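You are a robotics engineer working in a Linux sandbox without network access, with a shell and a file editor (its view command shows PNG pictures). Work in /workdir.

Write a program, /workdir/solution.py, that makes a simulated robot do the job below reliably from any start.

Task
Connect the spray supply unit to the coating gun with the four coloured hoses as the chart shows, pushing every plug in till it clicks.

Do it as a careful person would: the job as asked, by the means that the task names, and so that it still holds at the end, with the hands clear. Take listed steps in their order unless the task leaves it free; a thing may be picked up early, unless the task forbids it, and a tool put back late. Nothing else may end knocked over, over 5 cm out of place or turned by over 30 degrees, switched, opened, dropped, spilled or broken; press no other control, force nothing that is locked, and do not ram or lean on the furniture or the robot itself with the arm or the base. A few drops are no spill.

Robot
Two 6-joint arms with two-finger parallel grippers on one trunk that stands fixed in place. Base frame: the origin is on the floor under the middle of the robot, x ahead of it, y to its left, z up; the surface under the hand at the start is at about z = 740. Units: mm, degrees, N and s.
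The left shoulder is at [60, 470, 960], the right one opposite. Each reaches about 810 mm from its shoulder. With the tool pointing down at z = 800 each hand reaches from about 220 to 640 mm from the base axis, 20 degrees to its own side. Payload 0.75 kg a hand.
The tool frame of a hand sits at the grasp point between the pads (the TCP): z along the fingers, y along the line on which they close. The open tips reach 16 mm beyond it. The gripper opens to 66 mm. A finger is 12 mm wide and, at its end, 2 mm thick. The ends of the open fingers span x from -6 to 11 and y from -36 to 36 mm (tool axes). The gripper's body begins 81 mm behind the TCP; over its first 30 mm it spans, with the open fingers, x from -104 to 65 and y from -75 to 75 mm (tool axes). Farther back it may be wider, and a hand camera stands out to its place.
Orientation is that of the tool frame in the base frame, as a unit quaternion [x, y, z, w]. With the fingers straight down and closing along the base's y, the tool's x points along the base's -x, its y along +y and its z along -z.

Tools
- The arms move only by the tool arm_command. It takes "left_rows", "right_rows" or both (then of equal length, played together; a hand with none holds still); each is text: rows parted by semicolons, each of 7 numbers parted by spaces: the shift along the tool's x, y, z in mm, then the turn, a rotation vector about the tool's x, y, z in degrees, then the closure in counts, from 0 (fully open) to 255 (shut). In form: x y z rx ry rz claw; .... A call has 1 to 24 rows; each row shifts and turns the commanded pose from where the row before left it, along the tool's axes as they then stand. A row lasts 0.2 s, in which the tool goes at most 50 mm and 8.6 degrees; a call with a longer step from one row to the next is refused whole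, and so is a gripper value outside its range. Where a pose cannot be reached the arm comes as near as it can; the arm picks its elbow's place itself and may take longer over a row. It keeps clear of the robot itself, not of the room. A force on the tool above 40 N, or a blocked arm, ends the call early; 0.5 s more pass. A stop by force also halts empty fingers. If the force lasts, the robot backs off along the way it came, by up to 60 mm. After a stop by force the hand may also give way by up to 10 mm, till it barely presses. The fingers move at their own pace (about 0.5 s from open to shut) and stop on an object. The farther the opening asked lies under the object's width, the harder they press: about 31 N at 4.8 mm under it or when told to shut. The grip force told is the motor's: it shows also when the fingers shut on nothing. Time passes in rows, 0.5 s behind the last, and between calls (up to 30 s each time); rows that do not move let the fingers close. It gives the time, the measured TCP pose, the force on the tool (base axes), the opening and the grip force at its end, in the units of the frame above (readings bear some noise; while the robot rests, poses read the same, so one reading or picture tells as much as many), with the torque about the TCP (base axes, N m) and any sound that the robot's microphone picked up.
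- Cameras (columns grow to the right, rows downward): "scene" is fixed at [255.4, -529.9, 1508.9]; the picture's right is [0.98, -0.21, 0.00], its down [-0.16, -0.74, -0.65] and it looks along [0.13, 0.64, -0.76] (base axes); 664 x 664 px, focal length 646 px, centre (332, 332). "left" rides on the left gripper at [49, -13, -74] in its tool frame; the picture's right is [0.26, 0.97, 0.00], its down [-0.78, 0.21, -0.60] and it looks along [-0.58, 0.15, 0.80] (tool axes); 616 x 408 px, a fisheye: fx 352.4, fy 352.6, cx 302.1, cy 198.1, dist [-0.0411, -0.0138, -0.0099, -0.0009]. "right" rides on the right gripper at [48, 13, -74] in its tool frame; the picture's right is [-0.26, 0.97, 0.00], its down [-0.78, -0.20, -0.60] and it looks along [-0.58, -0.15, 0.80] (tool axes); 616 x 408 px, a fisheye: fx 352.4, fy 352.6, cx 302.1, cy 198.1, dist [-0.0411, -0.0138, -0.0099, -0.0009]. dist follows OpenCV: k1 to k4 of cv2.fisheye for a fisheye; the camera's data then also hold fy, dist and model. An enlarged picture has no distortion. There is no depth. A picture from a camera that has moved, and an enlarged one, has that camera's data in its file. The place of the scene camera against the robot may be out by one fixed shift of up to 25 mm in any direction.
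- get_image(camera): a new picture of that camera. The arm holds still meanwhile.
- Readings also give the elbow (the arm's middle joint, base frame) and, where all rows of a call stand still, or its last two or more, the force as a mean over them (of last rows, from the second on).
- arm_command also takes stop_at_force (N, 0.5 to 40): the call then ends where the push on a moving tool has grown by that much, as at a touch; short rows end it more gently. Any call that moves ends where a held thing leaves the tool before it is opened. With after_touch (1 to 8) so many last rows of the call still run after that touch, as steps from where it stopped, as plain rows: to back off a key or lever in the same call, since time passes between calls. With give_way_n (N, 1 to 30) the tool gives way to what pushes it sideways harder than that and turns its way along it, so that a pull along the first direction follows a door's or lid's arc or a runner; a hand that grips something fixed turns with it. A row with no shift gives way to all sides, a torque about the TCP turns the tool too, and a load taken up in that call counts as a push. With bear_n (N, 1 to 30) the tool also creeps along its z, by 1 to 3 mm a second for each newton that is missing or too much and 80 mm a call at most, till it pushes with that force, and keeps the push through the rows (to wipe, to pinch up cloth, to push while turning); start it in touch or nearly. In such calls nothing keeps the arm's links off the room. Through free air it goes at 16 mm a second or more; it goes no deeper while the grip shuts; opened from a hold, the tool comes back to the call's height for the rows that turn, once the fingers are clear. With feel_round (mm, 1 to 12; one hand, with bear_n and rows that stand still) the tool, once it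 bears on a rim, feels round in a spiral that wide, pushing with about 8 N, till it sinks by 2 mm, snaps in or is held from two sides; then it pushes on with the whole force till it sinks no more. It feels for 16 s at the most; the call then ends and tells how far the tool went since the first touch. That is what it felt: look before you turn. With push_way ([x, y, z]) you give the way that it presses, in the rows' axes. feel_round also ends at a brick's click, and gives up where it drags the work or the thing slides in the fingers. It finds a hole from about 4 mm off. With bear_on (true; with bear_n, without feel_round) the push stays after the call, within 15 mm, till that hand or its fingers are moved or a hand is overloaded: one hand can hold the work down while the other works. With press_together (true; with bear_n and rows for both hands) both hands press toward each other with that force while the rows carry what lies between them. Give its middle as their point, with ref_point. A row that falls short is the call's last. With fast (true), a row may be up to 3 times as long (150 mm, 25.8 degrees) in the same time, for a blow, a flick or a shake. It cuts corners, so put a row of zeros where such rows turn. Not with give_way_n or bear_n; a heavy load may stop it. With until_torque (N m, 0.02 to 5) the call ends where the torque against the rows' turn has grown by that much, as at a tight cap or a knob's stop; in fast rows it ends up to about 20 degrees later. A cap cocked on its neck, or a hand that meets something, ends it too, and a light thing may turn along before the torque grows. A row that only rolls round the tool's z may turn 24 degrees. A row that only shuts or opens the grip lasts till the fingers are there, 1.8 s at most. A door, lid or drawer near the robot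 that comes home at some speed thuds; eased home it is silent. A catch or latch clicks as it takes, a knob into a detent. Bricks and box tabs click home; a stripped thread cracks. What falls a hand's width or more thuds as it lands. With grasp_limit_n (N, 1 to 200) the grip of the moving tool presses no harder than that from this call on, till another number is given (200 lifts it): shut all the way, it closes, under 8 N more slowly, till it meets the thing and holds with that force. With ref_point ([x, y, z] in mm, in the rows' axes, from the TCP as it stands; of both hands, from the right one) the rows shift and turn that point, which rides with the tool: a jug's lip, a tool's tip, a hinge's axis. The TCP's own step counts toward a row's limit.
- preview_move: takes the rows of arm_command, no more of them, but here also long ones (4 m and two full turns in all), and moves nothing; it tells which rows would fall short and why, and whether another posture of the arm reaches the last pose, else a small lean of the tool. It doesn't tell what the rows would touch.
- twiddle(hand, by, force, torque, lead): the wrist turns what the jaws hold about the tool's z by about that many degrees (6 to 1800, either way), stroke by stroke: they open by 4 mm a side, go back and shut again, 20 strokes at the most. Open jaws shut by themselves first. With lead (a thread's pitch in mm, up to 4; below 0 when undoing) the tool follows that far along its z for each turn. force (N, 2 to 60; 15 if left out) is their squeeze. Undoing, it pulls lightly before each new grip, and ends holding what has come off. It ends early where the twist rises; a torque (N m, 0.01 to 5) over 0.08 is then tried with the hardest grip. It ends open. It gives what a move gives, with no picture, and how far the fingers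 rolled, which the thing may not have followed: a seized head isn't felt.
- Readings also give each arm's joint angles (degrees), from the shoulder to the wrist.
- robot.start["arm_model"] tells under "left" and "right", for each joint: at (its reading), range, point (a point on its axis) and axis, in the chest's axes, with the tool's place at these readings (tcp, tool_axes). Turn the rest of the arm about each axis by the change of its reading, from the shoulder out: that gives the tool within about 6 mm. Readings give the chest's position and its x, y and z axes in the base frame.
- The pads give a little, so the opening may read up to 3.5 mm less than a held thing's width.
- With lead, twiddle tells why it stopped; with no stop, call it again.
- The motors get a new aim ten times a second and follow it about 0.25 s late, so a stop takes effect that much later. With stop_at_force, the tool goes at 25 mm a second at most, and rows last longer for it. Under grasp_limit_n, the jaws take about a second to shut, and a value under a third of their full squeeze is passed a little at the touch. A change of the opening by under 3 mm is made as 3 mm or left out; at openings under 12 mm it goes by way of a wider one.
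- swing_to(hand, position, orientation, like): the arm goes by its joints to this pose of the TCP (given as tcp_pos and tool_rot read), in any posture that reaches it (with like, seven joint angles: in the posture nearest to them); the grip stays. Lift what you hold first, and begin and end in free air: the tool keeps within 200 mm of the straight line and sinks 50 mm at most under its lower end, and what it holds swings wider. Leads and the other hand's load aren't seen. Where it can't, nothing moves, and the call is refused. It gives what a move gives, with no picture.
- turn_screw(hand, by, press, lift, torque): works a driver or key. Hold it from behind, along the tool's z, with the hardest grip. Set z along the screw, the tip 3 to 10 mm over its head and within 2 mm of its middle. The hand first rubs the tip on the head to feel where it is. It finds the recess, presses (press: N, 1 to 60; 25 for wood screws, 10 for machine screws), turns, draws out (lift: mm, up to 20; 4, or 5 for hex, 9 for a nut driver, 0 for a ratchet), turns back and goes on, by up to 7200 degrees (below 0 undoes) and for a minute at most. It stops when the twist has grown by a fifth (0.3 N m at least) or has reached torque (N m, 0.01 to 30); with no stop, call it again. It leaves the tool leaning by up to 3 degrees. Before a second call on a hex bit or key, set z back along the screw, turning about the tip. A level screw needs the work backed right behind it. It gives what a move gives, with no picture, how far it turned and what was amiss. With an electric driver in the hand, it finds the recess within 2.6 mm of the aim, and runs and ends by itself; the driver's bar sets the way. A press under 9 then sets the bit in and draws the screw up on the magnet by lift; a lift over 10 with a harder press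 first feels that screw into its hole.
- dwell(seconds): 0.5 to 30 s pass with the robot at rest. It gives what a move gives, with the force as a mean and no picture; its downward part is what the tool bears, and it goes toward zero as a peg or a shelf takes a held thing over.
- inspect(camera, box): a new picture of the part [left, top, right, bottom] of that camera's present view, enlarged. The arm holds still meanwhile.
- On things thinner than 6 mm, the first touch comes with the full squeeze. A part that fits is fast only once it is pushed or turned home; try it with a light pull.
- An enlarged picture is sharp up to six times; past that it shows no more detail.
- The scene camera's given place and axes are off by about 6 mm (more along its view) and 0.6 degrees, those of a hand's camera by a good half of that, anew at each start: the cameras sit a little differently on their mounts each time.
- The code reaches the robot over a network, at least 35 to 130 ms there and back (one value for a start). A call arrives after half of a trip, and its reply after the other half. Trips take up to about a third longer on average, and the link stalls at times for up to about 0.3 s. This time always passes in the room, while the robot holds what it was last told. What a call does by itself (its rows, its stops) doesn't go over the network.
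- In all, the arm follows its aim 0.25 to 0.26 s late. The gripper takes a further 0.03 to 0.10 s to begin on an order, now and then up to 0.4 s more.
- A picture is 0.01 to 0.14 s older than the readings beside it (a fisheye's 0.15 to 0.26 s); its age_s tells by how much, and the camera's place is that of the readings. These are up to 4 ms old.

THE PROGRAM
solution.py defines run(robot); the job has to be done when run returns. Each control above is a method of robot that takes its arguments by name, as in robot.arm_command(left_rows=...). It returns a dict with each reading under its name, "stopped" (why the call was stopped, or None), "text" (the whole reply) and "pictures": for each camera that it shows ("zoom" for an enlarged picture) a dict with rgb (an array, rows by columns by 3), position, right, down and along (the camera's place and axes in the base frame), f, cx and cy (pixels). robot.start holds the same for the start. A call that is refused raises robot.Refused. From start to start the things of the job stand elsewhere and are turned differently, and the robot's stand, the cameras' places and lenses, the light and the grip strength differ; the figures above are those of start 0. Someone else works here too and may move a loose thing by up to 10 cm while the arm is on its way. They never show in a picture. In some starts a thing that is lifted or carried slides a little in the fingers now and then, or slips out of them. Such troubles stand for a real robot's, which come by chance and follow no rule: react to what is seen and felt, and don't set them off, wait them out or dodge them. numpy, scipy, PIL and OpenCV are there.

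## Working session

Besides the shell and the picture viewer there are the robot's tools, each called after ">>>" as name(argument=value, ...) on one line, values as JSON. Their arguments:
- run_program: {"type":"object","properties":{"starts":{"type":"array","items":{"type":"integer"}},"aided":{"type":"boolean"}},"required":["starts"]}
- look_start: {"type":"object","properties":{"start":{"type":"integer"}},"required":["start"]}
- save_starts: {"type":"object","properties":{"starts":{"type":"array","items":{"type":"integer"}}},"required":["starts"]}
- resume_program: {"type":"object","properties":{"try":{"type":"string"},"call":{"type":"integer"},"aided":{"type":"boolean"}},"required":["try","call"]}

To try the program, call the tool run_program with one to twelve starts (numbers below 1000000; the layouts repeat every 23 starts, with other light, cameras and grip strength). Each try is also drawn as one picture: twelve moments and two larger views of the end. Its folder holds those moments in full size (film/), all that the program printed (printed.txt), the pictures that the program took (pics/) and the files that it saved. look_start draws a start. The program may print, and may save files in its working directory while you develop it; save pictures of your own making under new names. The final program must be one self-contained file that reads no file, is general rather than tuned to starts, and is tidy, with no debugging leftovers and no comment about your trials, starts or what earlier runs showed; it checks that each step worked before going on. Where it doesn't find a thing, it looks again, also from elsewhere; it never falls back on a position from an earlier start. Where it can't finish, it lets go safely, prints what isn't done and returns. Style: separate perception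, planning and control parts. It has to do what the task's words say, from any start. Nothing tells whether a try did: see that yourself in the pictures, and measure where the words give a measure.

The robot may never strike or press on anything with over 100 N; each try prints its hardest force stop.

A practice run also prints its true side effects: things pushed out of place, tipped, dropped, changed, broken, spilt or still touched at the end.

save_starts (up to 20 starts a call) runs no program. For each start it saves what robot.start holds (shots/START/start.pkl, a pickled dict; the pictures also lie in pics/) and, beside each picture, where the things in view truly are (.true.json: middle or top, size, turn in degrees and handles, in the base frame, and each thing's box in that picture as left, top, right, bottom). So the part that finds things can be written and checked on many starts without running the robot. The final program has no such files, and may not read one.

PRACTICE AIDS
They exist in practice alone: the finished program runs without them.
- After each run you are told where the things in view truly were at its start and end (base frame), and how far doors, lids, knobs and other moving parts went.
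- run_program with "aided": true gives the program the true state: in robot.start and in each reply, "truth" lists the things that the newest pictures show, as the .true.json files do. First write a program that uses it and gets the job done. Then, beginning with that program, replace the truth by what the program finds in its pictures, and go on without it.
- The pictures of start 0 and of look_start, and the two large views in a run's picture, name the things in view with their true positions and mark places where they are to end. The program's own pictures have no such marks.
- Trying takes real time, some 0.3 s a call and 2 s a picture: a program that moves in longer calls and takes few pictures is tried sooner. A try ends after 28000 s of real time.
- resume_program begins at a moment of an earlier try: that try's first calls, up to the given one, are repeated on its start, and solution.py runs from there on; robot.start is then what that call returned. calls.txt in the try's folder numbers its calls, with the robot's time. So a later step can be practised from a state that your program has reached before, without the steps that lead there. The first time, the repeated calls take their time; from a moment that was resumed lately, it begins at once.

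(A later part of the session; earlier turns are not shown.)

```bash
cd /workdir; ls -R runs/004_start0; head -c 2500 runs/004_start0/printed.txt; cat runs/004_start0/calls.txt | cut -c1-200; cd runs/004_start0/pics; python3 -c "
import cv2,glob,numpy as np
fs=sorted(glob.glob('*.png')); print(fs)
"
```

```text
runs/004_start0:
calls.txt
film
film.png
out.txt
pics
printed.txt
solution.py

runs/004_start0/film:
00_0s.png
01_0s.png
02_6s.png
03_6s.png
04_6s.png
05_13s.png
06_13s.png
07_14s.png
08_14s.png
09_14s.png
10_15s.png
11_15s.png

runs/004_start0/pics:
000_left.json
000_left.png
000_right.json
000_right.png
000_scene.json
000_scene.png
002_left.json
002_left.png
004_right.json
004_right.png
007_left.json
007_left.png
008_zoom.json
008_zoom.png
010_right.json
010_right.png
011_zoom.json
011_zoom.png
012_zoom.json
012_zoom.png
016_right.json
016_right.png
018_right.json
018_right.png
019_zoom.json
019_zoom.png
021_scene.json
021_scene.png
/workdir/runs/004_start0 ['.link', 'solution.py', 'printed.txt', 'pics'] ['Refused', 'start']
go left [380. 250. 900.] err [1.6 1.4 6.2] [-0.6 -0.5  0.2] [1.5, -0.7, 6.6] [44.6, 1.8, 0.0, 125.0, -36.7, 35.9, 71.8] 2.0 real 1.5 []
t: 2.0
left_tcp_pos: [381.6, 251.4, 906.2]
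left_tool_rot: [-0.003, 0.965, -0.005, 0.263]
left_force: [1.5, -0.7, 6.6]
left_mean force: [1.68, -0.47, 6.34]
left_moment: [0.25, 0.2, 0.23]
left_opening: 66.1
left_gripper_force: 0.1
left_joint angles: [44.6, 1.8, 0.0, 125.0, -36.7, 35.9, 71.8]
left_elbow: [109.0, 422.3, 1257.9]
right_tcp_pos: [289.3, -22.9, 1069.4]
right_tool_rot: [0.0, 1.0, -0.005, -0.003]
right_force: [5.9, 11.0, 8.7]
right_mean force: [5.56, 11.36, 7.75]
right_moment: [-0.3, 0.23, 0.01]
right_opening: 66.1
right_gripper_force: 0.1
right_joint angles: [62.8, 35.2, 0.0, 35.7, 0.0, 109.8, 62.7]
right_elbow: [161.1, -273.0, 1171.0]
left joints allow a turn about the tool's z of: [240.0, -100.0]
chest position: [0.1, 0.0, 960.0]
chest axes: [[1.0, 0.0, 0.0], [0.0, 1.0, 0.0], [0.0, 0.0, 1.0]]
dict_keys(['stopped', 'text', 't', 'left_tcp_pos', 'left_tool_rot', 'left_force', 'left_mean force', 'left_moment', 'left_opening', 'left_gripper_force', 'left_joint angles', 'left_elbow', 'right_tcp_pos', 'right_tool_rot', 'right_force', 'right_mean force', 'right_moment', 'right_opening', 'right_gripper_force', 'right_joint angles', 'right_elbow', "left joints allow a turn about the tool's z of", 'chest position', 'chest axes', 'truth', 'pictures'])
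taken 2.487140417098999
go right [380. -20. 900.] err [-0.2  3.  11.4] [ 1.1 -0.1  0. ] [1.8, 4.8, 4.8] [63.9, 33.6, 0.0, 74.4, -30.5, 60.7, 76.6] 4.1 real 1.7 []
go left [400. 240. 830.] err [-2.2  0.9  1.4] [-0.2 -0.  -0.1] [-10.0, 7.8, 5.4] [43.8, 15.3, 0.0, 124.6, -50.6, 26.4, 87.1] 5.6 real 1.2 []
1.75 times; it has an f, cx and cy of its own 1.7544329166412354 {'position': array([318.8, 229.1, 871.4]), 'right': array([-0.2198,  0.9669, -0.1295]), 'down': array([0.3743, 0.2062, 0.9041]), 'along': array([ 0.9009,  0.1503, -0.4072]), 'f': 618.0, 'cx': 313.0, 'cy': 303.1, 'age_s': 0.156, 'rgb': (616, 616, 3)}
go right [400.   0. 830.] err [-3.7  0.2  4.3] [0.2 0.2 0.2] [-10.8, -19.6, 4.5] [63.2, 44.5, 0.0, 70.1, -32.4, 55.4, 79.5] 7.2 real 1.1 []
{'position': array([ 255.4, -529.9, 1508.9]), 'right': array([ 0.9784, -0.2065,  0.    ]), 'down': array([-0.1567, -0.7422, -0.6516]), 'along': array([ 0.1346,  0.6375, -0.7586]), 'f': 1588.3, 'cx': 127.9, 'cy': 447.6, 'age_s': 0.035, 'rgb':1 2.0 s arm_command
2 2.1 s get_image
3 4.1 s arm_command
4 4.2 s get_image
5 5.6 s arm_command
6 5.7 s get_image
7 5.8 s inspect
8 7.2 s arm_command
9 7.3 s get_image
10 7.4 s inspect
11 7.5 s inspect
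12 9.3 s arm_command
13 12.6 s arm_command
14 12.7 s get_image
15 14.1 s arm_command
16 14.2 s get_image
17 14.3 s inspect
18 14.4 s preview_move
19 14.5 s get_image
['000_left.png', '000_right.png', '000_scene.png', '002_left.png', '004_right.png', '007_left.png', '008_zoom.png', '010_right.png', '011_zoom.png', '012_zoom.png', '016_right.png', '018_right.png', '019_zoom.png', '021_scene.png']
```

View /workdir/runs/004_start0/film.png

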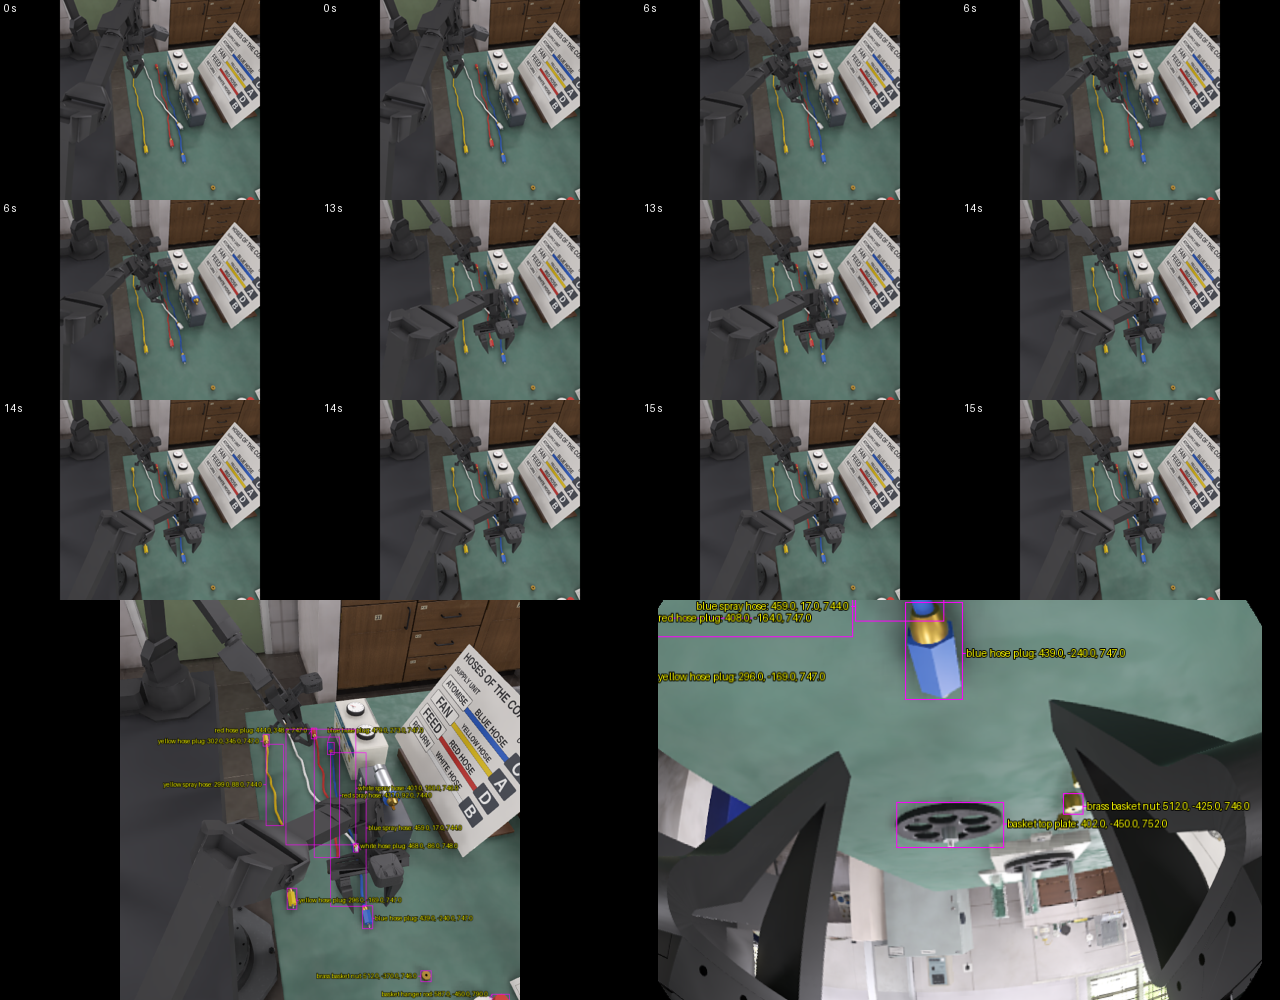

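```bash
cd /workdir; cat > dev/mont.py <<'EOF'
import sys,cv2,numpy as np
def mont(fs,out,cols=2,w=None,flip=False):
    ims=[]
    for f in fs:
        im=cv2.imread(f) if isinstance(f,str) else f
        if flip: im=np.ascontiguousarray(im[::-1,::-1])
        if w: im=cv2.resize(im,(w,int(im.shape[0]*w/im.shape[1])),interpolation=cv2.INTER_AREA if w<im.shape[1] else cv2.INTER_CUBIC)
        if isinstance(f,str): cv2.putText(im,f.split('/')[-1][:-4],(5,15),0,.5,(0,255,255),1)
        ims.append(im)
    W=max(i.shape[1] for i in ims); rows=[]
    for k in range(0,len(ims),cols):
        g=ims[k:k+cols]; H=max(i.shape[0] for i in g); r=np.zeros((H,W*cols,3),np.uint8)
        for j,i in enumerate(g): r[:i.shape[0],j*W:j*W+i.shape[1]]=i
        rows.append(r)
    cv2.imwrite(out,np.vstack(rows))
if __name__=='__main__':
    a=sys.argv[1:]
    mont(a[4:],a[0],int(a[1]),int(a[2]) or None,a[3]=='1')
EOF
P=runs/004_start0/pics; python3 dev/mont.py tmp/m.png 2 0 1 $P/002_left.png $P/004_right.png $P/007_left.png $P/010_right.png $P/008_zoom.png $P/011_zoom.png;  python3 dev/mont.py tmp/m2.png 2 0 0 $P/012_zoom.png $P/021_scene.png $P/016_right.png $P/019_zoom.png
```

```text
(no output)
```

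View /workdir/tmp/m.png

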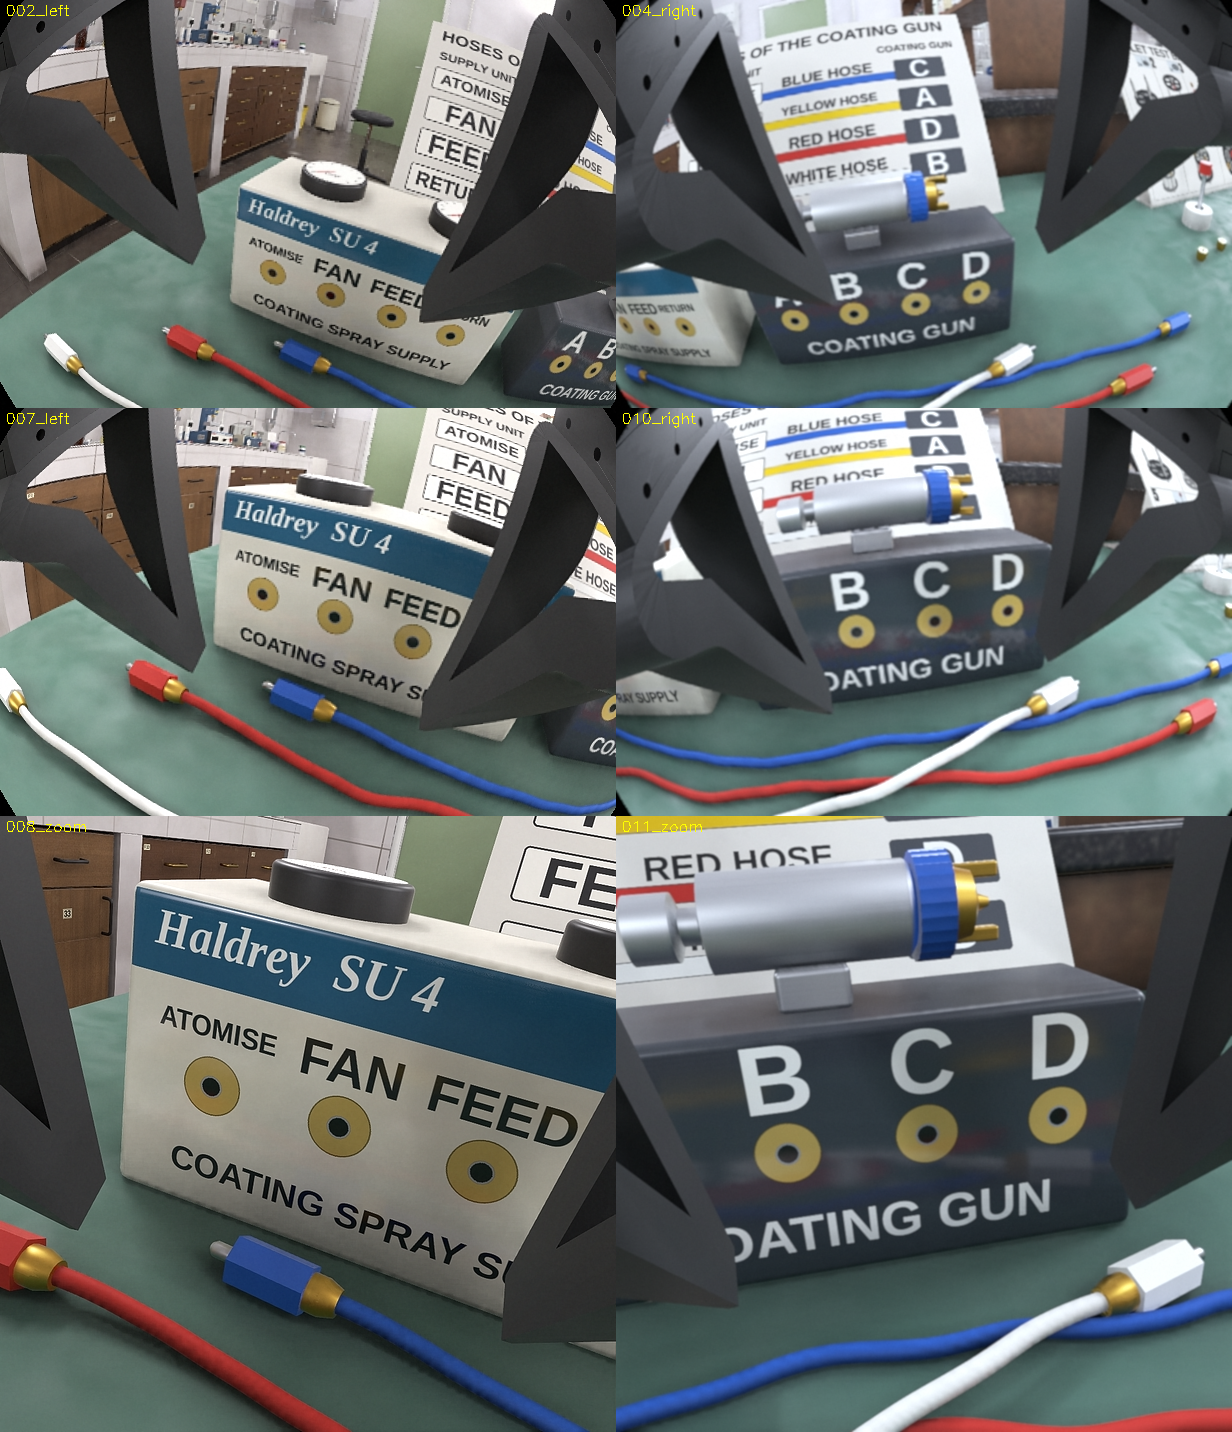

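View /workdir/tmp/m2.png

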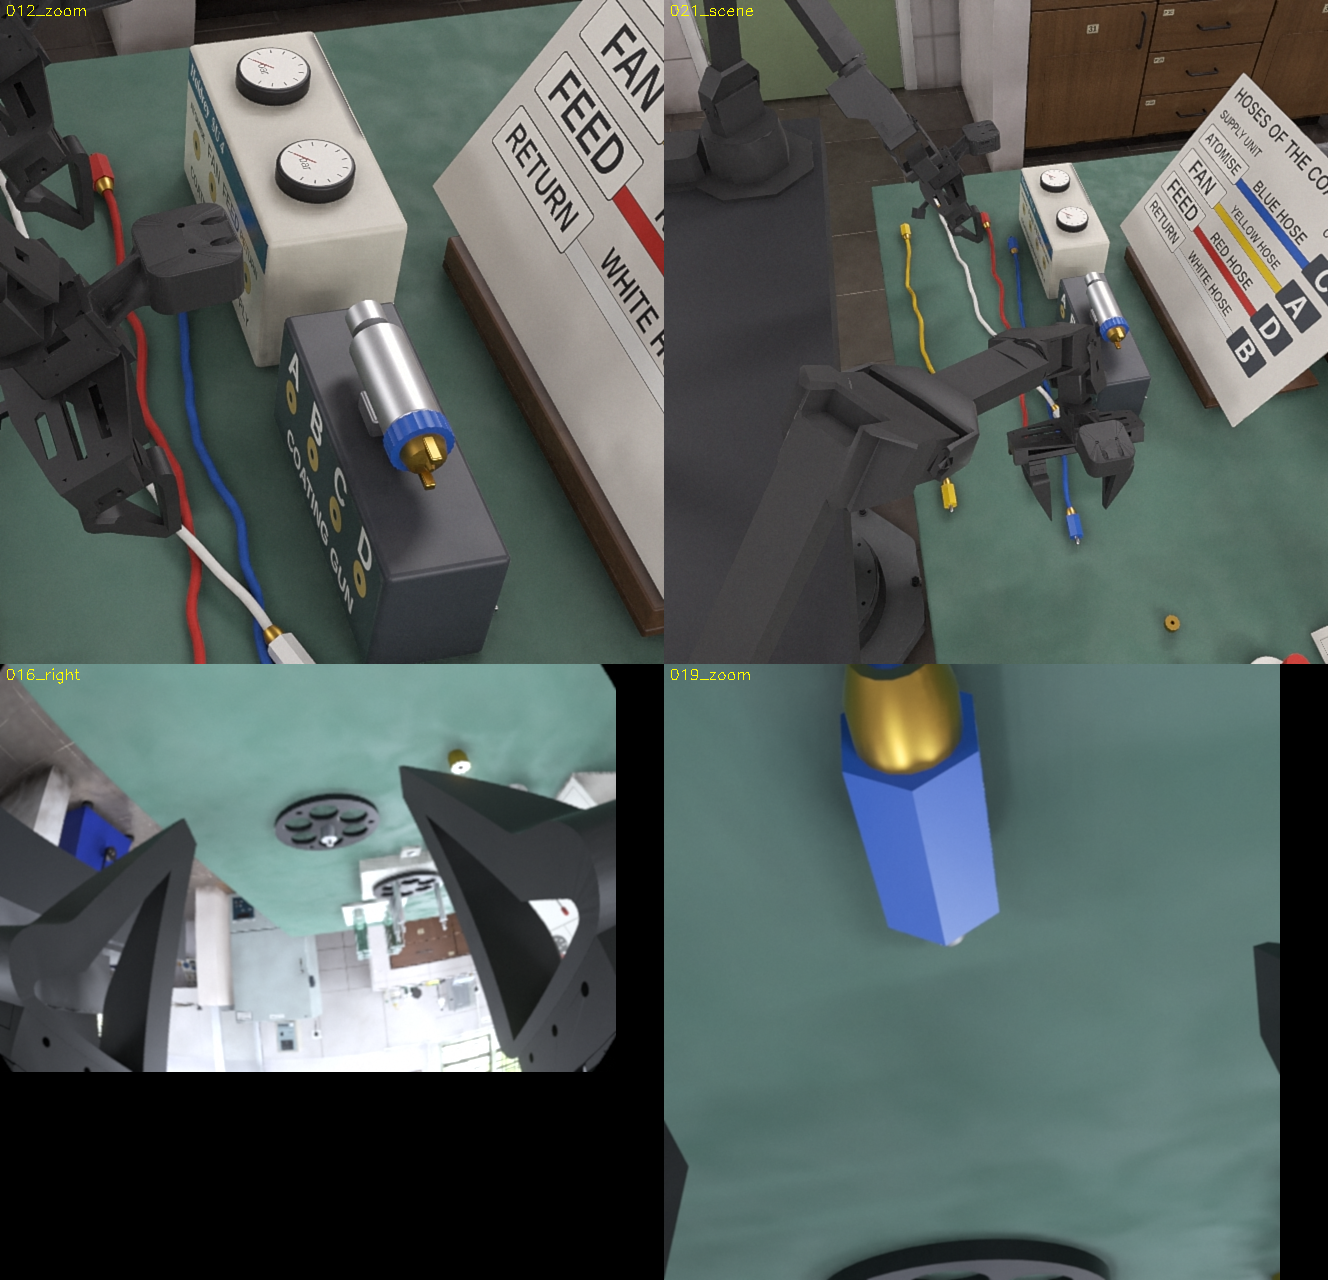

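```bash
cd /workdir; cat > dev/kin.py <<'EOF'
import numpy as np
from scipy.spatial.transform import Rotation as Rot
def rotv(v): return Rot.from_rotvec(v).as_matrix()
class Kin:
    J=[0,1,3,4,5,6]
    def __init__(s, start, side):
        m=start['arm_model'][side]
        C=np.array(start['chest axes']).T; c=np.array(start['chest position'])
        s.q0=np.radians(np.array(m['at'])[s.J]); s.rng=np.radians(np.array(m['range'])[s.J])
        s.pt=np.array(m['point'])[s.J]@C.T+c; ax=np.array(m['axis'])[s.J]@C.T; s.ax=ax/np.linalg.norm(ax,axis=1)[:,None]
        s.tcp=C@np.array(m['tcp'])+c; s.R0=Rot.from_matrix(C@np.array(m['tool_axes']).T).as_matrix()
    def fk(s,q):
        R=np.eye(3); t=np.zeros(3); A=[];P=[]
        for j in range(6):
            A.append(R@s.ax[j]); P.append(R@s.pt[j]+t)
            Rj=rotv(s.ax[j]*(q[j]-s.q0[j])); t=R@(s.pt[j]-Rj@s.pt[j])+t; R=R@Rj
        p=R@s.tcp+t; A=np.array(A);P=np.array(P)
        return p,R@s.R0,np.vstack([np.cross(A,p-P).T,A.T])
    def ik(s,p,R,q):
        q=np.array(q,float)
        for i in range(60):
            p1,R1,J=s.fk(q); e=np.r_[p-p1,200*Rot.from_matrix(R@R1.T).as_rotvec()]
            if np.linalg.norm(e)<1e-3: break
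            J=J*np.array([1,1,1,200,200,200])[:,None]
            dq=J.T@np.linalg.solve(J@J.T+np.eye(6)*min(400,np.linalg.norm(e)*4+1e-3),e)
            q=np.clip(q+dq*min(1,.3/np.abs(dq).max()),s.rng[:,0],s.rng[:,1])
        return q,np.linalg.norm(e)
EOF
python3 - <<'EOF'
import sys; sys.path.insert(0,'dev')
from kin import *
import pickle
st=pickle.load(open('shots/0/start.pkl','rb'))
L,R=Kin(st,'left'),Kin(st,'right')
for K,q,p in [(L,[44.6,1.8,125.0,-36.7,35.9,71.8],[381.6,251.4,906.2]),(L,[43.8, 15.3, 124.6, -50.6, 26.4, 87.1],[397.8,240.9,831.4]),(R,[63.2, 44.5,70.1, -32.4, 55.4, 79.5],[396.3,.2,834.3]),(R,[41.9, 45.1, 77.2, -21.4, 79.4, 140.1],[436.8,-229,795.1])]:
    print(K.fk(np.radians(q))[0]-p)
EOF
cat dev/kin.py > solution.py; cat >> solution.py <<'EOF'
import pickle, time
def tool_rot(yaw, pitch, roll=0):
    down = np.diag([-1.0, 1.0, -1.0])
    return Rot.from_euler('ZXY', [yaw, roll, -pitch], degrees=True).as_matrix() @ down
LOG=[]
class Arm:
    def __init__(s, robot, side):
        s.r, s.side = robot, side; s.K=Kin(robot.start,side)
        s.p = np.array(robot.start[side + '_tcp_pos']); s.R = Rot.from_quat(robot.start[side + '_tool_rot']).as_matrix(); s.claw = 0
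    def go(s, p, R=None, step=40, still=1, **kw):
        p = np.array(p, float)
        if R is None: R=s.R
        rv = Rot.from_matrix(s.R.T @ R).as_rotvec()
        n = max(1, int(np.ceil(max(np.linalg.norm(p - s.p) / step, np.degrees(np.linalg.norm(rv)) / 8))))
        rows = []; Rk = s.R
        for k in range(n):
            d = Rk.T @ (p - s.p) / n
            rows.append(' '.join('%.3f' % v for v in [*d, *np.degrees(rv / n)]) + ' %d' % s.claw)
            Rk = Rk @ Rot.from_rotvec(rv / n).as_matrix()
        rows += ['0 0 0 0 0 0 %d' % s.claw] * still
        rep = s.r.arm_command(**{s.side + '_rows': ';'.join(rows)}, **kw)
        s.p, s.R = p, R
        pm = np.array(rep[s.side + '_tcp_pos']); Rm = Rot.from_quat(rep[s.side + '_tool_rot']).as_matrix()
        q=np.radians(np.array(rep[s.side+'_joint angles'])[Kin.J]); qm,_=s.K.ik(pm,Rm,q); qc,e=s.K.ik(p,R,q)
        print(s.side[0], np.round(p,1), 'pm', pm, 'q',np.round(np.degrees(qm),2),'lag', np.round(np.degrees(qc-qm),2), rep[s.side + '_force'], rep['t'], rep['stopped'] or '')
        LOG.append((s.side,p,R,{k:v for k,v in rep.items() if k not in('pictures','truth')}))
        return rep
def run(robot):
    np.set_printoptions(suppress=True, linewidth=200)
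    L, R = Arm(robot, 'left'), Arm(robot, 'right')
    for A,p0,R0 in [(L,np.array([440.,240,830]),tool_rot(0,20)),(R,np.array([440.,0,830]),tool_rot(0,20,25))]:
        A.go(p0+[-40,0,60],R0); A.go(p0)
        A.go(p0,still=10); A.go(p0,still=20)
        for ax in range(3):
            print('axis',ax)
            for d in [2,4,6,8,10,14,18,16,14,12,10,8,4,0,-4,-8,-12,-16,0]:
                A.go(p0+np.eye(3)[ax]*d)
    pickle.dump(LOG,open('log.pkl','wb'))
EOF
```

```text
[ 0.10774673 -0.10701136 -0.03313488]
[ 0.05495308  0.42763843 -0.38418252]
[-0.14856942 -0.44276749 -0.37455823]
[-0.31886601  0.50867802  0.04114109]
```

>>> run_program(starts=[0])

```text
start 0: the program ran to its end; ended at 134 s after 122 calls; force stops 0; side effects: none; picture: runs/005_start0/film.png
truly, at the start (base frame, mm): blue spray hose middle [459.0, 17.0, 744.0]; blue hose plug middle [479.0, 273.0, 747.0], turned -5.0 degrees; blue hose plug middle [439.0, -240.0, 747.0], turned 176.0 degrees; yellow spray hose middle [299.0, 88.0, 744.0]; yellow hose plug middle [302.0, 345.0, 747.0], turned -1.0 degrees; yellow hose plug middle [296.0, -169.0, 747.0], turned 179.0 degrees; red spray hose middle [431.0, 92.0, 744.0]; red hose plug middle [444.0, 348.0, 747.0], turned 2.0 degrees; red hose plug middle [408.0, -164.0, 747.0], turned 177.0 degrees; white spray hose middle [401.0, 160.0, 746.0]; white hose plug middle [369.0, 415.0, 748.0], turned -178.0 degrees; white hose plug middle [468.0, -86.0, 748.0], turned 19.0 degrees
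truly, at the end (base frame, mm): blue spray hose middle [459.0, 17.0, 744.0]; blue hose plug middle [479.0, 273.0, 747.0], turned -5.0 degrees; blue hose plug middle [439.0, -240.0, 747.0], turned 176.0 degrees; yellow spray hose middle [299.0, 88.0, 744.0]; yellow hose plug middle [302.0, 345.0, 747.0], turned -1.0 degrees; yellow hose plug middle [296.0, -169.0, 747.0], turned 179.0 degrees; red spray hose middle [431.0, 92.0, 744.0]; red hose plug middle [444.0, 348.0, 747.0], turned 2.0 degrees; red hose plug middle [408.0, -164.0, 747.0], turned 177.0 degrees; white spray hose middle [401.0, 160.0, 746.0]; white hose plug middle [369.0, 415.0, 748.0], turned -178.0 degrees; white hose plug middle [468.0, -86.0, 748.0], turned 19.0 degrees; hose chart middle [753.0, 54.0, 885.0], turned -88.0 degrees; brass basket nut middle [512.0, -370.0, 746.0], turned 90.0 degrees
2 831.8] q [51.38 40.06 79.55 -1.55 29.43 57.11] lag [ 0.04 -0.25 -0.2  -0.68 -0.14  0.37] [-9.1, -12.7, -1.5] 117.8 
r [440.   0. 838.] pm [437.8  -1.4 831.8] q [51.38 40.05 79.51 -1.5  29.64 57.07] lag [ 0.04 -0.44 -0.22 -0.71 -0.09  0.39] [-4.2, -6.3, -3.5] 118.8 
r [440.   0. 840.] pm [437.6  -1.7 831.8] q [51.4  40.08 79.34 -1.58 30.05 57.12] lag [ 0.02 -0.66 -0.12 -0.62 -0.24  0.31] [-4.8, -5.6, -3.9] 119.7 
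r [440.   0. 844.] pm [436.7  -2.7 831.4] q [51.39 40.01 79.44 -1.46 30.36 57.02] lag [ 0.03 -0.97 -0.36 -0.71 -0.03  0.38] [-1.0, -1.7, -6.2] 120.7 
r [440.   0. 848.] pm [436.   -3.4 831.2] q [51.41 40.01 79.32 -1.49 30.91 57.05] lag [ 0.01 -1.35 -0.39 -0.64 -0.05  0.31] [-3.3, -3.8, -6.3] 121.7 
r [440.   0. 846.] pm [436.2  -3.2 831.7] q [51.44 39.97 79.31 -1.7  30.86 57.24] lag [-0.02 -1.13 -0.31 -0.45 -0.26  0.14] [1.0, 0.9, -5.7] 122.7 
r [440.   0. 844.] pm [436.4  -3.  832. ] q [51.41 39.96 79.3  -1.54 30.79 57.1 ] lag [ 0.01 -0.93 -0.22 -0.62 -0.46  0.3 ] [-0.1, 0.8, -2.8] 123.7 
r [440.   0. 842.] pm [437.1  -2.3 832.8] q [51.42 39.93 79.31 -1.66 30.47 57.2 ] lag [ 0.   -0.71 -0.16 -0.52 -0.4   0.22] [3.1, 5.9, -1.2] 124.7 
r [440.   0. 840.] pm [437.5  -1.9 833.3] q [51.38 39.89 79.37 -1.49 30.21 56.92] lag [ 0.04 -0.48 -0.15 -0.7  -0.4   0.52] [5.3, 7.6, -1.7] 125.6 
r [440.   0. 838.] pm [437.9  -1.5 833.7] q [51.39 39.89 79.36 -1.63 30.04 57.16] lag [ 0.03 -0.28 -0.07 -0.59 -0.49  0.3 ] [1.3, 2.7, -0.3] 126.6 
r [440.   0. 834.] pm [438.6  -0.3 834.6] q [51.41 39.9  79.29 -1.62 29.69 57.18] lag [ 0.01  0.1   0.12 -0.63 -0.66  0.33] [-0.2, 0.0, 2.0] 127.6 
r [440.   0. 830.] pm [439.7   1.2 835.4] q [51.42 39.94 79.29 -1.68 29.05 57.25] lag [-0.    0.46  0.23 -0.61 -0.53  0.29] [4.2, 4.6, 4.1] 128.6 
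r [440.   0. 826.] pm [439.9   1.7 834.9] q [51.44 40.03 79.3  -1.69 28.8  57.16] lag [-0.02  0.78  0.33 -0.63 -0.78  0.43] [-3.6, -3.7, 5.5] 129.6 
r [440.   0. 822.] pm [440.3   1.4 829.9] q [51.36 40.55 79.36 -1.51 28.27 57.07] lag [ 0.06  0.67  0.36 -0.85 -0.76  0.56] [-4.6, -5.6, 6.1] 130.6 
r [440.   0. 818.] pm [440.6   2.5 826.7] q [51.4  41.   79.29 -1.58 27.72 57.07] lag [ 0.01  0.64  0.51 -0.83 -0.7   0.6 ] [-2.2, -2.8, 5.4] 131.5 
r [440.   0. 814.] pm [440.6   2.3 822.7] q [51.42 41.42 79.31 -1.75 27.4  57.21] lag [ 0.    0.64  0.56 -0.7  -0.88  0.51] [-4.3, -5.2, 5.7] 132.5 
r [440.   0. 830.] pm [437.8  -1.4 820.1] q [51.39 41.38 79.35 -1.58 28.89 57.15] lag [ 0.03 -0.98  0.17 -0.71 -0.37  0.4 ] [-5.2, -6.7, -4.8] 133.5
```

```bash
cd /workdir; head -62 runs/005_start0/printed.txt | cut -c1-150 | sed 's/  */ /g'; sed -n 63,102p runs/005_start0/printed.txt | sed 's/  */ /g' | sed 's/q \[[^]]*\]//'
```

```text
l [400. 240. 890.] pm [400.6 241.2 896.2] q [ 39.82 8.39 114.83 -18.38 42.13 51.99] lag [ 0.44 0.99 -0.04 -0.88 -0.16 1.04] [1.7, -1.0, 6.3] 1.8
l [440. 240. 830.] pm [433.3 240.9 831. ] q [ 36.82 20.25 112.04 -21.4 33.44 53.23] lag [-0.39 0.95 -1.33 -0.05 0.22 -0.42] [-11.9, 7.3, 3.9] 3.
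l [440. 240. 830.] pm [434.3 240.8 831.4] q [ 36.73 20.27 111.94 -21.39 33.35 53.25] lag [-0.3 0.94 -1.23 -0.06 0.31 -0.45] [-8.6, 5.4, 3.8] 5.8
l [440. 240. 830.] pm [435.3 240.4 831.6] q [ 36.72 20.36 111.77 -21.48 33.34 53.18] lag [-0.29 0.84 -1.06 0.03 0.32 -0.38] [-6.9, 3.6, 3.0] 10.
axis 0
l [442. 240. 830.] pm [437.3 239.8 832.1] q [ 36.6 20.52 111.4 -21.36 33.34 52.95] lag [-0.34 0.92 -1.09 0.07 0.43 -0.47] [-13.2, 7.8, 1.8] 11
l [444. 240. 830.] pm [440.2 239.2 831.7] q [ 36.42 20.94 110.78 -21.21 33.47 52.61] lag [-0.33 0.72 -0.86 0.07 0.42 -0.46] [-11.4, 8.1, 2.3] 12
l [446. 240. 830.] pm [442.7 239.2 831.4] q [ 36.24 21.3 110.22 -21.13 33.7 52.32] lag [-0.33 0.59 -0.71 0.15 0.29 -0.5 ] [-13.0, 7.9, 1.7] 13
l [448. 240. 830.] pm [445. 239.1 831.9] q [ 35.97 21.5 109.72 -20.55 33.88 51.43] lag [-0.23 0.62 -0.61 -0.27 0.23 0.07] [-12.2, 7.9, 1.8] 14
l [450. 240. 830.] pm [447. 239.1 832.2] q [ 35.8 21.7 109.3 -20.4 34.06 51.22] lag [-0.23 0.65 -0.59 -0.27 0.17 -0.04] [-13.0, 8.3, 1.7] 15
l [454. 240. 830.] pm [451.6 238.6 831.9] q [ 35.47 22.31 108.31 -20.07 34.33 50.57] lag [-0.24 0.5 -0.41 -0.29 0.14 -0.03] [-13.3, 8.8, 1.6] 16
l [458. 240. 830.] pm [456.7 238.5 832.4] q [ 35.06 22.86 107.23 -19.65 34.72 49.73] lag [-0.15 0.43 -0.16 -0.41 -0.01 0.18] [-13.7, 8.5, 1.7] 17
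l [456. 240. 830.] pm [456.7 238.5 832.4] q [ 35.06 22.86 107.23 -19.65 34.72 49.73] lag [ 0.01 0.19 0.25 -0.56 -0.13 0.5 ] [-0.8, 0.5, 0.6] 18.
l [454. 240. 830.] pm [456.5 238.3 832.2] q [ 35.1 22.83 107.37 -19.79 34.5 50.15] lag [ 0.13 -0.01 0.53 -0.57 -0.04 0.39] [2.4, -0.1, 0.4] 19.
l [452. 240. 830.] pm [454. 237.5 831.2] q [ 35.42 22.78 107.66 -20.01 34.51 50.66] lag [-0.01 -0.2 0.64 -0.5 -0.16 0.2 ] [6.3, -3.6, -0.5] 20
l [450. 240. 830.] pm [451. 239.5 828.3] q [ 35.45 22.83 108.18 -20.07 34.54 50.78] lag [ 0.12 -0.48 0.53 -0.6 -0.31 0.4 ] [8.5, -5.0, 0.3] 21.
l [448. 240. 830.] pm [448.8 239.3 826.9] q [ 35.67 22.83 108.5 -20.25 34.47 51.18] lag [ 0.08 -0.71 0.62 -0.57 -0.36 0.32] [9.3, -6.4, -1.5] 22
l [444. 240. 830.] pm [443.3 239.5 823.4] q [ 36.15 22.8 109.35 -20.72 34.28 52.02] lag [-0.06 -1.13 0.56 -0.41 -0.4 0.13] [11.4, -8.4, -3.5] 2
l [440. 240. 830.] pm [438.3 241.3 820. ] q [ 36.37 22.73 110.22 -20.92 34.15 52.5 ] lag [ 0.06 -1.52 0.49 -0.52 -0.48 0.31] [13.8, -8.4, -6.1] 2
l [436. 240. 830.] pm [435.1 241. 820.3] q [ 36.69 22.36 110.8 -21.14 34.04 53.02] lag [ 0.1 -1.6 0.69 -0.62 -0.58 0.45] [14.0, -10.0, -6.6] 
l [432. 240. 830.] pm [430.2 240.9 819.9] q [ 37.13 21.87 111.76 -21.54 33.71 53.87] lag [ 0.01 -1.57 0.51 -0.54 -0.46 0.27] [13.3, -9.7, -6.4] 2
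l [428. 240. 830.] pm [426.7 241.1 819.8] q [ 37.42 21.44 112.59 -21.92 33.28 54.67] lag [ 0.09 -1.58 0.44 -0.48 -0.23 0.14] [15.0, -9.6, -6.0] 2
l [424. 240. 830.] pm [421.7 241.6 820.7] q [ 37.82 20.72 113.61 -22.2 33.09 55.23] lag [ 0.07 -1.31 0.19 -0.52 -0.23 0.27] [13.4, -10.3, -6.5] 
l [440. 240. 830.] pm [435.7 240.1 829.8] q [ 36.68 20.69 111.64 -21.41 33.22 53.13] lag [-0.25 0.52 -0.93 -0.04 0.45 -0.33] [-10.6, 7.7, 0.2] 29
axis 1
l [440. 242. 830.] pm [437.1 241.8 830.1] q [ 36.4 20.7 111.54 -21.38 33.31 52.81] lag [-0.21 0.34 -0.54 -0.05 0.17 -0.22] [-6.9, 4.4, 0.1] 30.
l [440. 244. 830.] pm [437.8 242.2 830.2] q [ 36.29 20.73 111.46 -21.31 33.33 52.64] lag [-0.34 0.14 -0.17 -0.09 -0.02 -0.27] [-3.8, 1.0, 0.7] 31.
l [440. 246. 830.] pm [439.2 244.6 830.1] q [ 35.88 20.7 111.53 -21.18 33.18 52.15] lag [-0.17 0. 0.04 -0.2 -0.05 -0. ] [3.0, -3.6, 2.0] 32.
l [440. 248. 830.] pm [440. 245.7 830.1] q [ 35.68 20.7 111.53 -21.1 33.12 51.89] lag [-0.21 -0.16 0.33 -0.25 -0.17 0.03] [5.2, -6.0, 1.2] 33.
l [440. 250. 830.] pm [440.4 246.6 830. ] q [ 35.53 20.69 111.58 -21.06 33.05 51.73] lag [-0.31 -0.31 0.56 -0.26 -0.27 -0.05] [4.9, -5.4, 1.7] 34.
l [440. 254. 830.] pm [439.3 251.3 826.8] q [ 35.05 20.73 112.23 -21.03 32.67 51.35] lag [-0.33 -0.68 0.46 -0.22 -0.24 -0.14] [6.6, -6.2, -1.0] 35
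l [440. 258. 830.] pm [439.2 255.1 825.2] q [ 34.61 20.69 112.68 -21.03 32.33 50.99] lag [-0.38 -0.95 0.55 -0.16 -0.25 -0.26] [9.7, -9.5, -2.6] 36
l [440. 256. 830.] pm [439.1 255.2 825.2] q [ 34.6 20.67 112.72 -21.04 32.32 50.99] lag [-0.12 -0.77 0.25 -0.19 -0.06 -0.02] [5.5, -4.2, -3.6] 37
l [440. 254. 830.] pm [438.5 254.5 825. ] q [ 34.74 20.68 112.75 -21.11 32.32 51.19] lag [-0.01 -0.63 -0.06 -0.14 0.11 0.02] [2.9, -0.1, -4.5] 38
l [440. 252. 830.] pm [438.1 254.2 825.4] q [ 34.78 20.63 112.69 -20.91 32.49 51.04] lag [ 0.2 -0.42 -0.28 -0.38 0.11 0.41] [3.1, 0.1, -4.3] 39.
l [440. 250. 830.] pm [436.6 252.1 825.4] q [ 35.18 20.64 112.69 -21.08 32.61 51.67] lag [ 0.05 -0.26 -0.55 -0.24 0.17 0.02] [-7.0, 5.9, -3.7] 40
l [440. 248. 830.] pm [437.7 249. 827.3] q [ 35.4 20.67 112.16 -20.79 32.88 51.58] lag [ 0.07 -0.13 -0.3 -0.55 0.07 0.33] [-7.9, 8.1, -0.6] 41
l [440. 244. 830.] pm [437.9 244.9 829.2] q [ 35.94 20.68 111.76 -21.2 33.1 52.49] lag [ 0.01 0.19 -0.48 -0.2 0.21 -0.13] [-8.7, 8.8, 0.3] 42.
l [440. 240. 830.] pm [439. 239.8 831.9] q [ 36.42 20.71 111.12 -21.16 33.32 52.84] lag [ 0.02 0.49 -0.41 -0.29 0.35 -0.03] [-11.4, 9.1, 2.4] 43
l [440. 236. 830.] pm [439.5 237.2 832.7] q [ 36.7 20.95 110.47 -21.01 33.94 52.87] lag [ 0.21 0.59 -0.35 -0.48 0.09 0.36] [-11.3, 9.6, 2.4] 44
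l [440. 232. 830.] pm [438.9 233. 832.7] q [ 37.24 21.24 109.97 -21.1 34.28 53.42] lag [ 0.13 0.65 -0.45 -0.42 0.11 0.22] [-12.0, 10.8, 2.4] 4
l [440. 228. 830.] pm [439.8 228.7 833. ] q [ 37.69 21.65 109.22 -21.22 34.63 53.76] lag [ 0.15 0.59 -0.3 -0.32 0.12 0.29] [-11.0, 11.1, 2.0] 4
l [440. 224. 830.] pm [438.9 224.9 832.7] q [ 38.17 21.94 108.75 -21.15 35. 54.12] lag [ 0.12 0.64 -0.45 -0.41 0.13 0.32] [-10.2, 10.2, 1.3] 4
l [440. 240. 830.] pm [439. 237.4 826.5] q [ 36.72 21.91 110.2 -21.02 33.99 52.86] lag [-0.29 -0.71 0.5 -0.42 -0.32 -0.06] [8.1, -7.2, -0.2] 47
axis 2
l [440. 240. 832.] pm [438.5 237.8 826.1] q [ 36.75 21.9 110.34 -21.17 33.95 52.79] lag [-0.32 -0.95 0.3 -0.09 0.02 -0.2 ] [8.3, -8.4, -5.0] 48
l [440. 240. 834.] pm [438.3 238.5 825.9] q [ 36.62 21.89 110.33 -20.8 34.06 52.36] lag [-0.19 -1.19 0.23 -0.29 0.22 0.02] [6.8, -5.9, -6.3] 49
l [440. 240. 836.] pm [437.1 239.4 825.6] q [ 36.66 21.89 110.31 -20.67 34.55 52.11] lag [-0.22 -1.44 0.17 -0.25 0.04 0.06] [4.9, -4.8, -7.9] 50
l [440. 240. 838.] pm [436.7 240.1 826.3] q [ 36.62 21.76 110.32 -20.54 34.82 51.92] lag [-0.18 -1.56 0.07 -0.21 0.07 0.05] [6.9, -6.2, -8.8] 51
l [440. 240. 840.] pm [436.6 240.8 827.3] q [ 36.51 21.59 110.33 -20.27 35.01 51.56] lag [-0.08 -1.63 -0.02 -0.32 0.19 0.2 ] [5.7, -4.9, -9.1] 52
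l [440. 240. 844.] pm [436.9 241. 831.6] q [ 36.45 21.01 110.27 -19.98 35.46 51.28] lag [-0.02 -1.54 -0.13 -0.28 0.36 0.08] [8.5, -6.1, -9.0] 53
l [440. 240. 848.] pm [435.9 241.7 834.9] q [ 36.46 20.48 110.31 -19.71 36.06 50.84] lag [-0.03 -1.49 -0.36 -0.24 0.38 0.13] [4.7, -4.5, -10.2] 5
l [440. 240. 846.] pm [436.1 241.7 835.2] q [ 36.45 20.47 110.25 -19.69 36.14 50.92] lag [-0.02 -1.25 -0.2 -0.41 -0.01 0.25] [1.1, -2.3, -7.5] 55
l [440. 240. 844.] pm [436.4 241.7 835.5] q [ 36.39 20.44 110.22 -19.54 36.1 50.86] lag [ 0.04 -0.97 -0.09 -0.72 -0.28 0.51] [3.3, -2.9, -4.9] 56
l [440. 240. 842.] pm [437.4 240.6 836.2] q [ 36.43 20.35 110.34 -19.83 35.53 51.19] lag [ 0.01 -0.64 -0.11 -0.59 -0.02 0.38] [2.7, -2.7, -2.3] 57
l [440. 240. 840.] pm [438.1 240.1 836.3] q [ 36.46 20.43 110.2 -19.97 35.52 51.32] lag [-0.03 -0.48 0.11 -0.62 -0.32 0.44] [1.8, -1.7, 0.1] 58.
l [440. 240. 838.] pm [438.9 239.7 836.7] q [ 36.45 20.37 110.32 -20.25 35.09 51.71] lag [-0.02 -0.16 0.07 -0.5 -0.19 0.26] [2.6, -2.7, 0.2] 59.
l [440. 240. 834.] pm [440.5 238.7 837.1] q [ 36.46 20.41 110.28 -20.61 34.61 51.94] lag [-0.03 0.29 0.27 -0.48 -0.34 0.44] [3.2, -2.3, 5.0] 60.
l [440. 240. 830.] pm [441.7 237.7 836.1] q [ 36.44 20.57 110.36 -20.87 33.89 52.23] lag [-0. 0.63 0.34 -0.58 -0.22 0.57] [0.5, -1.9, 6.2] 61.
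l [440. 240. 826.] pm [441.9 237.8 831.7] q [ 36.46 21.13 110.57 -21.49 33.15 53.15] lag [-0.02 0.59 0.28 -0.31 -0.09 0.09] [2.9, -2.2, 7.7] 62.
l [440. 240. 822.] pm [441.9 238. 828.5] q [ 36.4 21.54 110.63 -21.58 32.76 53.26] lag [ 0.03 0.69 0.35 -0.61 -0.3 0.43] [0.9, -1.2, 5.9] 63.
l [440. 240. 818.] pm [441.9 238.1 824. ] q [ 36.39 22.11 110.8 -22. 32.07 53.76] lag [ 0.04 0.65 0.3 -0.57 -0.21 0.39] [3.5, -2.8, 6.2] 64.
l [440. 240. 814.] pm [441.8 237.9 820.5]  lag [ 0.01 0.72 0.31 -0.62 -0.29 0.42] [0.9, 0.0, 6.4] 65.6 
l [440. 240. 830.] pm [437. 241.5 818.8]  lag [ 0.01 -1.39 -0.12 -0.19 0.28 -0.04] [6.5, -5.7, -10.0] 66.6 
r [400. 0. 890.] pm [400.6 1.6 900. ]  lag [ 0.08 0.79 0.46 -0.73 -0.52 0.46] [2.4, 4.2, 6.8] 68.5 
r [440. 0. 830.] pm [439.5 1.3 833.7]  lag [ 0. 0.19 0.52 -0.79 -0.88 0.56] [-13.6, -14.4, 5.0] 69.7 
r [440. 0. 830.] pm [440.2 1.7 834.4]  lag [-0.01 0.15 0.73 -0.54 -0.98 0.25] [-11.4, -12.3, 4.0] 72.5 
r [440. 0. 830.] pm [440.9 2.4 834.4]  lag [ 0.06 0.05 0.84 -0.86 -0.78 0.54] [-8.0, -8.6, 3.8] 77.3 
axis 0
r [442. 0. 830.] pm [441.1 2.4 834.5]  lag [-0.09 0.25 0.46 -0.75 -0.61 0.42] [-11.9, -12.1, 3.4] 78.3 
r [444. 0. 830.] pm [443. 2. 834.5]  lag [-0.08 0.37 0.17 -0.7 -0.29 0.39] [-13.4, -15.7, 2.6] 79.2 
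r [446. 0. 830.] pm [444.3 1.3 834.4]  lag [-0.09 0.54 -0.16 -0.68 -0.11 0.35] [-11.9, -13.0, 2.7] 80.2 
r [448. 0. 830.] pm [446.2 0. 834.9]  lag [-0.01 0.78 -0.52 -0.76 -0. 0.5 ] [-13.0, -15.9, 1.3] 81.2 
r [450. 0. 830.] pm [447.8 0.9 835.2]  lag [-0.11 0.73 -0.36 -0.65 -0.11 0.32] [-14.0, -17.3, 2.4] 82.2 
r [454. 0. 830.] pm [452.2 1.3 834.5]  lag [-0.1 0.56 -0.19 -0.65 -0.12 0.32] [-15.4, -16.5, 2.7] 83.2 
r [458. 0. 830.] pm [457.1 1.2 834.9]  lag [-0.02 0.5 -0.01 -0.73 -0.25 0.46] [-15.5, -17.1, 2.3] 84.2 
r [456. 0. 830.] pm [457.3 1.3 834.9]  lag [ 0.15 0.23 0.52 -0.85 -0.5 0.6 ] [-0.1, 0.3, 3.5] 85.1 
r [454. 0. 830.] pm [457.3 1.1 834.6]  lag [ 0.3 -0.04 1.01 -0.82 -0.81 0.61] [3.5, 2.7, 2.5] 86.1 
r [452. 0. 830.] pm [455.4 1.5 833. ]  lag [ 0.32 -0.28 1.15 -1.02 -0.78 0.77] [8.1, 8.9, 3.0] 87.1 
r [450. 0. 830.] pm [452. 0.2 828.4]  lag [ 0.29 -0.53 0.82 -1.01 -0.61 0.87] [10.0, 9.5, 0.7] 88.2 
r [448. 0. 830.] pm [448.9 0.2 826.2]  lag [ 0.22 -0.74 0.88 -1.04 -0.8 0.82] [8.5, 9.0, 0.2] 89.2 
r [444. 0. 830.] pm [444.8 -0.6 821.6]  lag [ 0.26 -1.23 0.97 -1.07 -0.83 0.9 ] [12.1, 13.6, -2.3] 90.2 
r [440. 0. 830.] pm [440.1 -1.6 817.1]  lag [ 0.25 -1.63 0.9 -1. -0.79 0.73] [14.7, 16.9, -4.1] 91.2 
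r [436. 0. 830.] pm [435.9 -3.2 813.6]  lag [ 0.32 -1.88 0.74 -0.95 -0.73 0.89] [16.3, 19.0, -7.3] 92.2 
r [432. 0. 830.] pm [431.5 -3.4 813.3]  lag [ 0.28 -1.87 0.68 -0.81 -0.76 0.74] [14.7, 17.7, -7.3] 93.2 
r [428. 0. 830.] pm [427.2 -3.6 813.5]  lag [ 0.3 -1.76 0.46 -0.99 -0.56 0.9 ] [15.5, 18.3, -6.8] 94.1 
r [424. 0. 830.] pm [423. -3.6 813.7]  lag [ 0.28 -1.72 0.41 -1.02 -0.54 0.91] [15.0, 19.6, -7.1] 95.1 
r [440. 0. 830.] pm [436.7 -1.2 826.9]  lag [-0.07 0.01 -0.46 -0.64 -0.15 0.36] [-10.6, -12.6, -0.4] 96.1 
axis 1
r [440. 2. 830.] pm [438.7 1.3 831.2]  lag [ 0.08 0.3 -0.24 -0.84 -0.22 0.65] [-12.2, -15.2, 0.7] 97.1 
r [440. 4. 830.] pm [439.3 2.2 832.2]  lag [ 0.18 0.55 -0.58 -0.82 0.05 0.62] [-12.2, -16.7, 0.9] 98.1 
r [440. 6. 830.] pm [439.9 4.5 835.5]  lag [ 0.23 0.86 -0.54 -0.95 -0.04 0.76] [-12.4, -18.1, 1.8] 99.0 
r [440. 8. 830.] pm [441.8 7.2 835.7]  lag [ 0.31 0.53 0.16 -0.86 -0.5 0.67] [-14.2, -18.6, 2.4] 100.0 
r [440. 10. 830.] pm [441.2 9.1 835.7]  lag [ 0.27 0.61 -0. -0.8 -0.43 0.57] [-13.9, -18.9, 2.0] 101.0 
r [440. 14. 830.] pm [440.4 13.2 835.2]  lag [ 0.19 0.64 -0.17 -0.7 -0.29 0.41] [-13.3, -18.6, 2.6] 102.0 
r [440. 18. 830.] pm [440.1 16.5 834.8]  lag [ 0.21 0.74 -0.45 -0.69 -0.1 0.42] [-12.5, -19.1, 2.6] 103.0 
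r [440. 16. 830.] pm [440.4 16.9 834.3]  lag [ 0.07 0.3 0.28 -0.58 -0.4 0.21] [1.3, 0.3, 2.3] 104.0 
r [440. 14. 830.] pm [440.3 16.8 834. ]  lag [-0.06 0.01 0.78 -0.53 -0.61 0.18] [2.6, 5.1, 2.2] 104.9 
r [440. 12. 830.] pm [439.4 14.3 830.7]  lag [-0.07 -0.25 0.71 -0.69 -0.62 0.4 ] [7.3, 10.6, 2.0] 105.9 
r [440. 10. 830.] pm [438.9 12.3 828.2]  lag [-0.13 -0.53 0.8 -0.55 -0.67 0.24] [7.8, 12.2, 1.3] 106.9 
r [440. 8. 830.] pm [438.4 9.9 824.8]  lag [-0.14 -0.87 0.86 -0.59 -0.73 0.14] [9.9, 12.9, -0.9] 107.9 
r [440. 4. 830.] pm [437.5 5.7 820.1]  lag [-0.2 -1.37 0.95 -0.55 -0.75 0.18] [10.7, 16.4, -3.2] 108.9 
```

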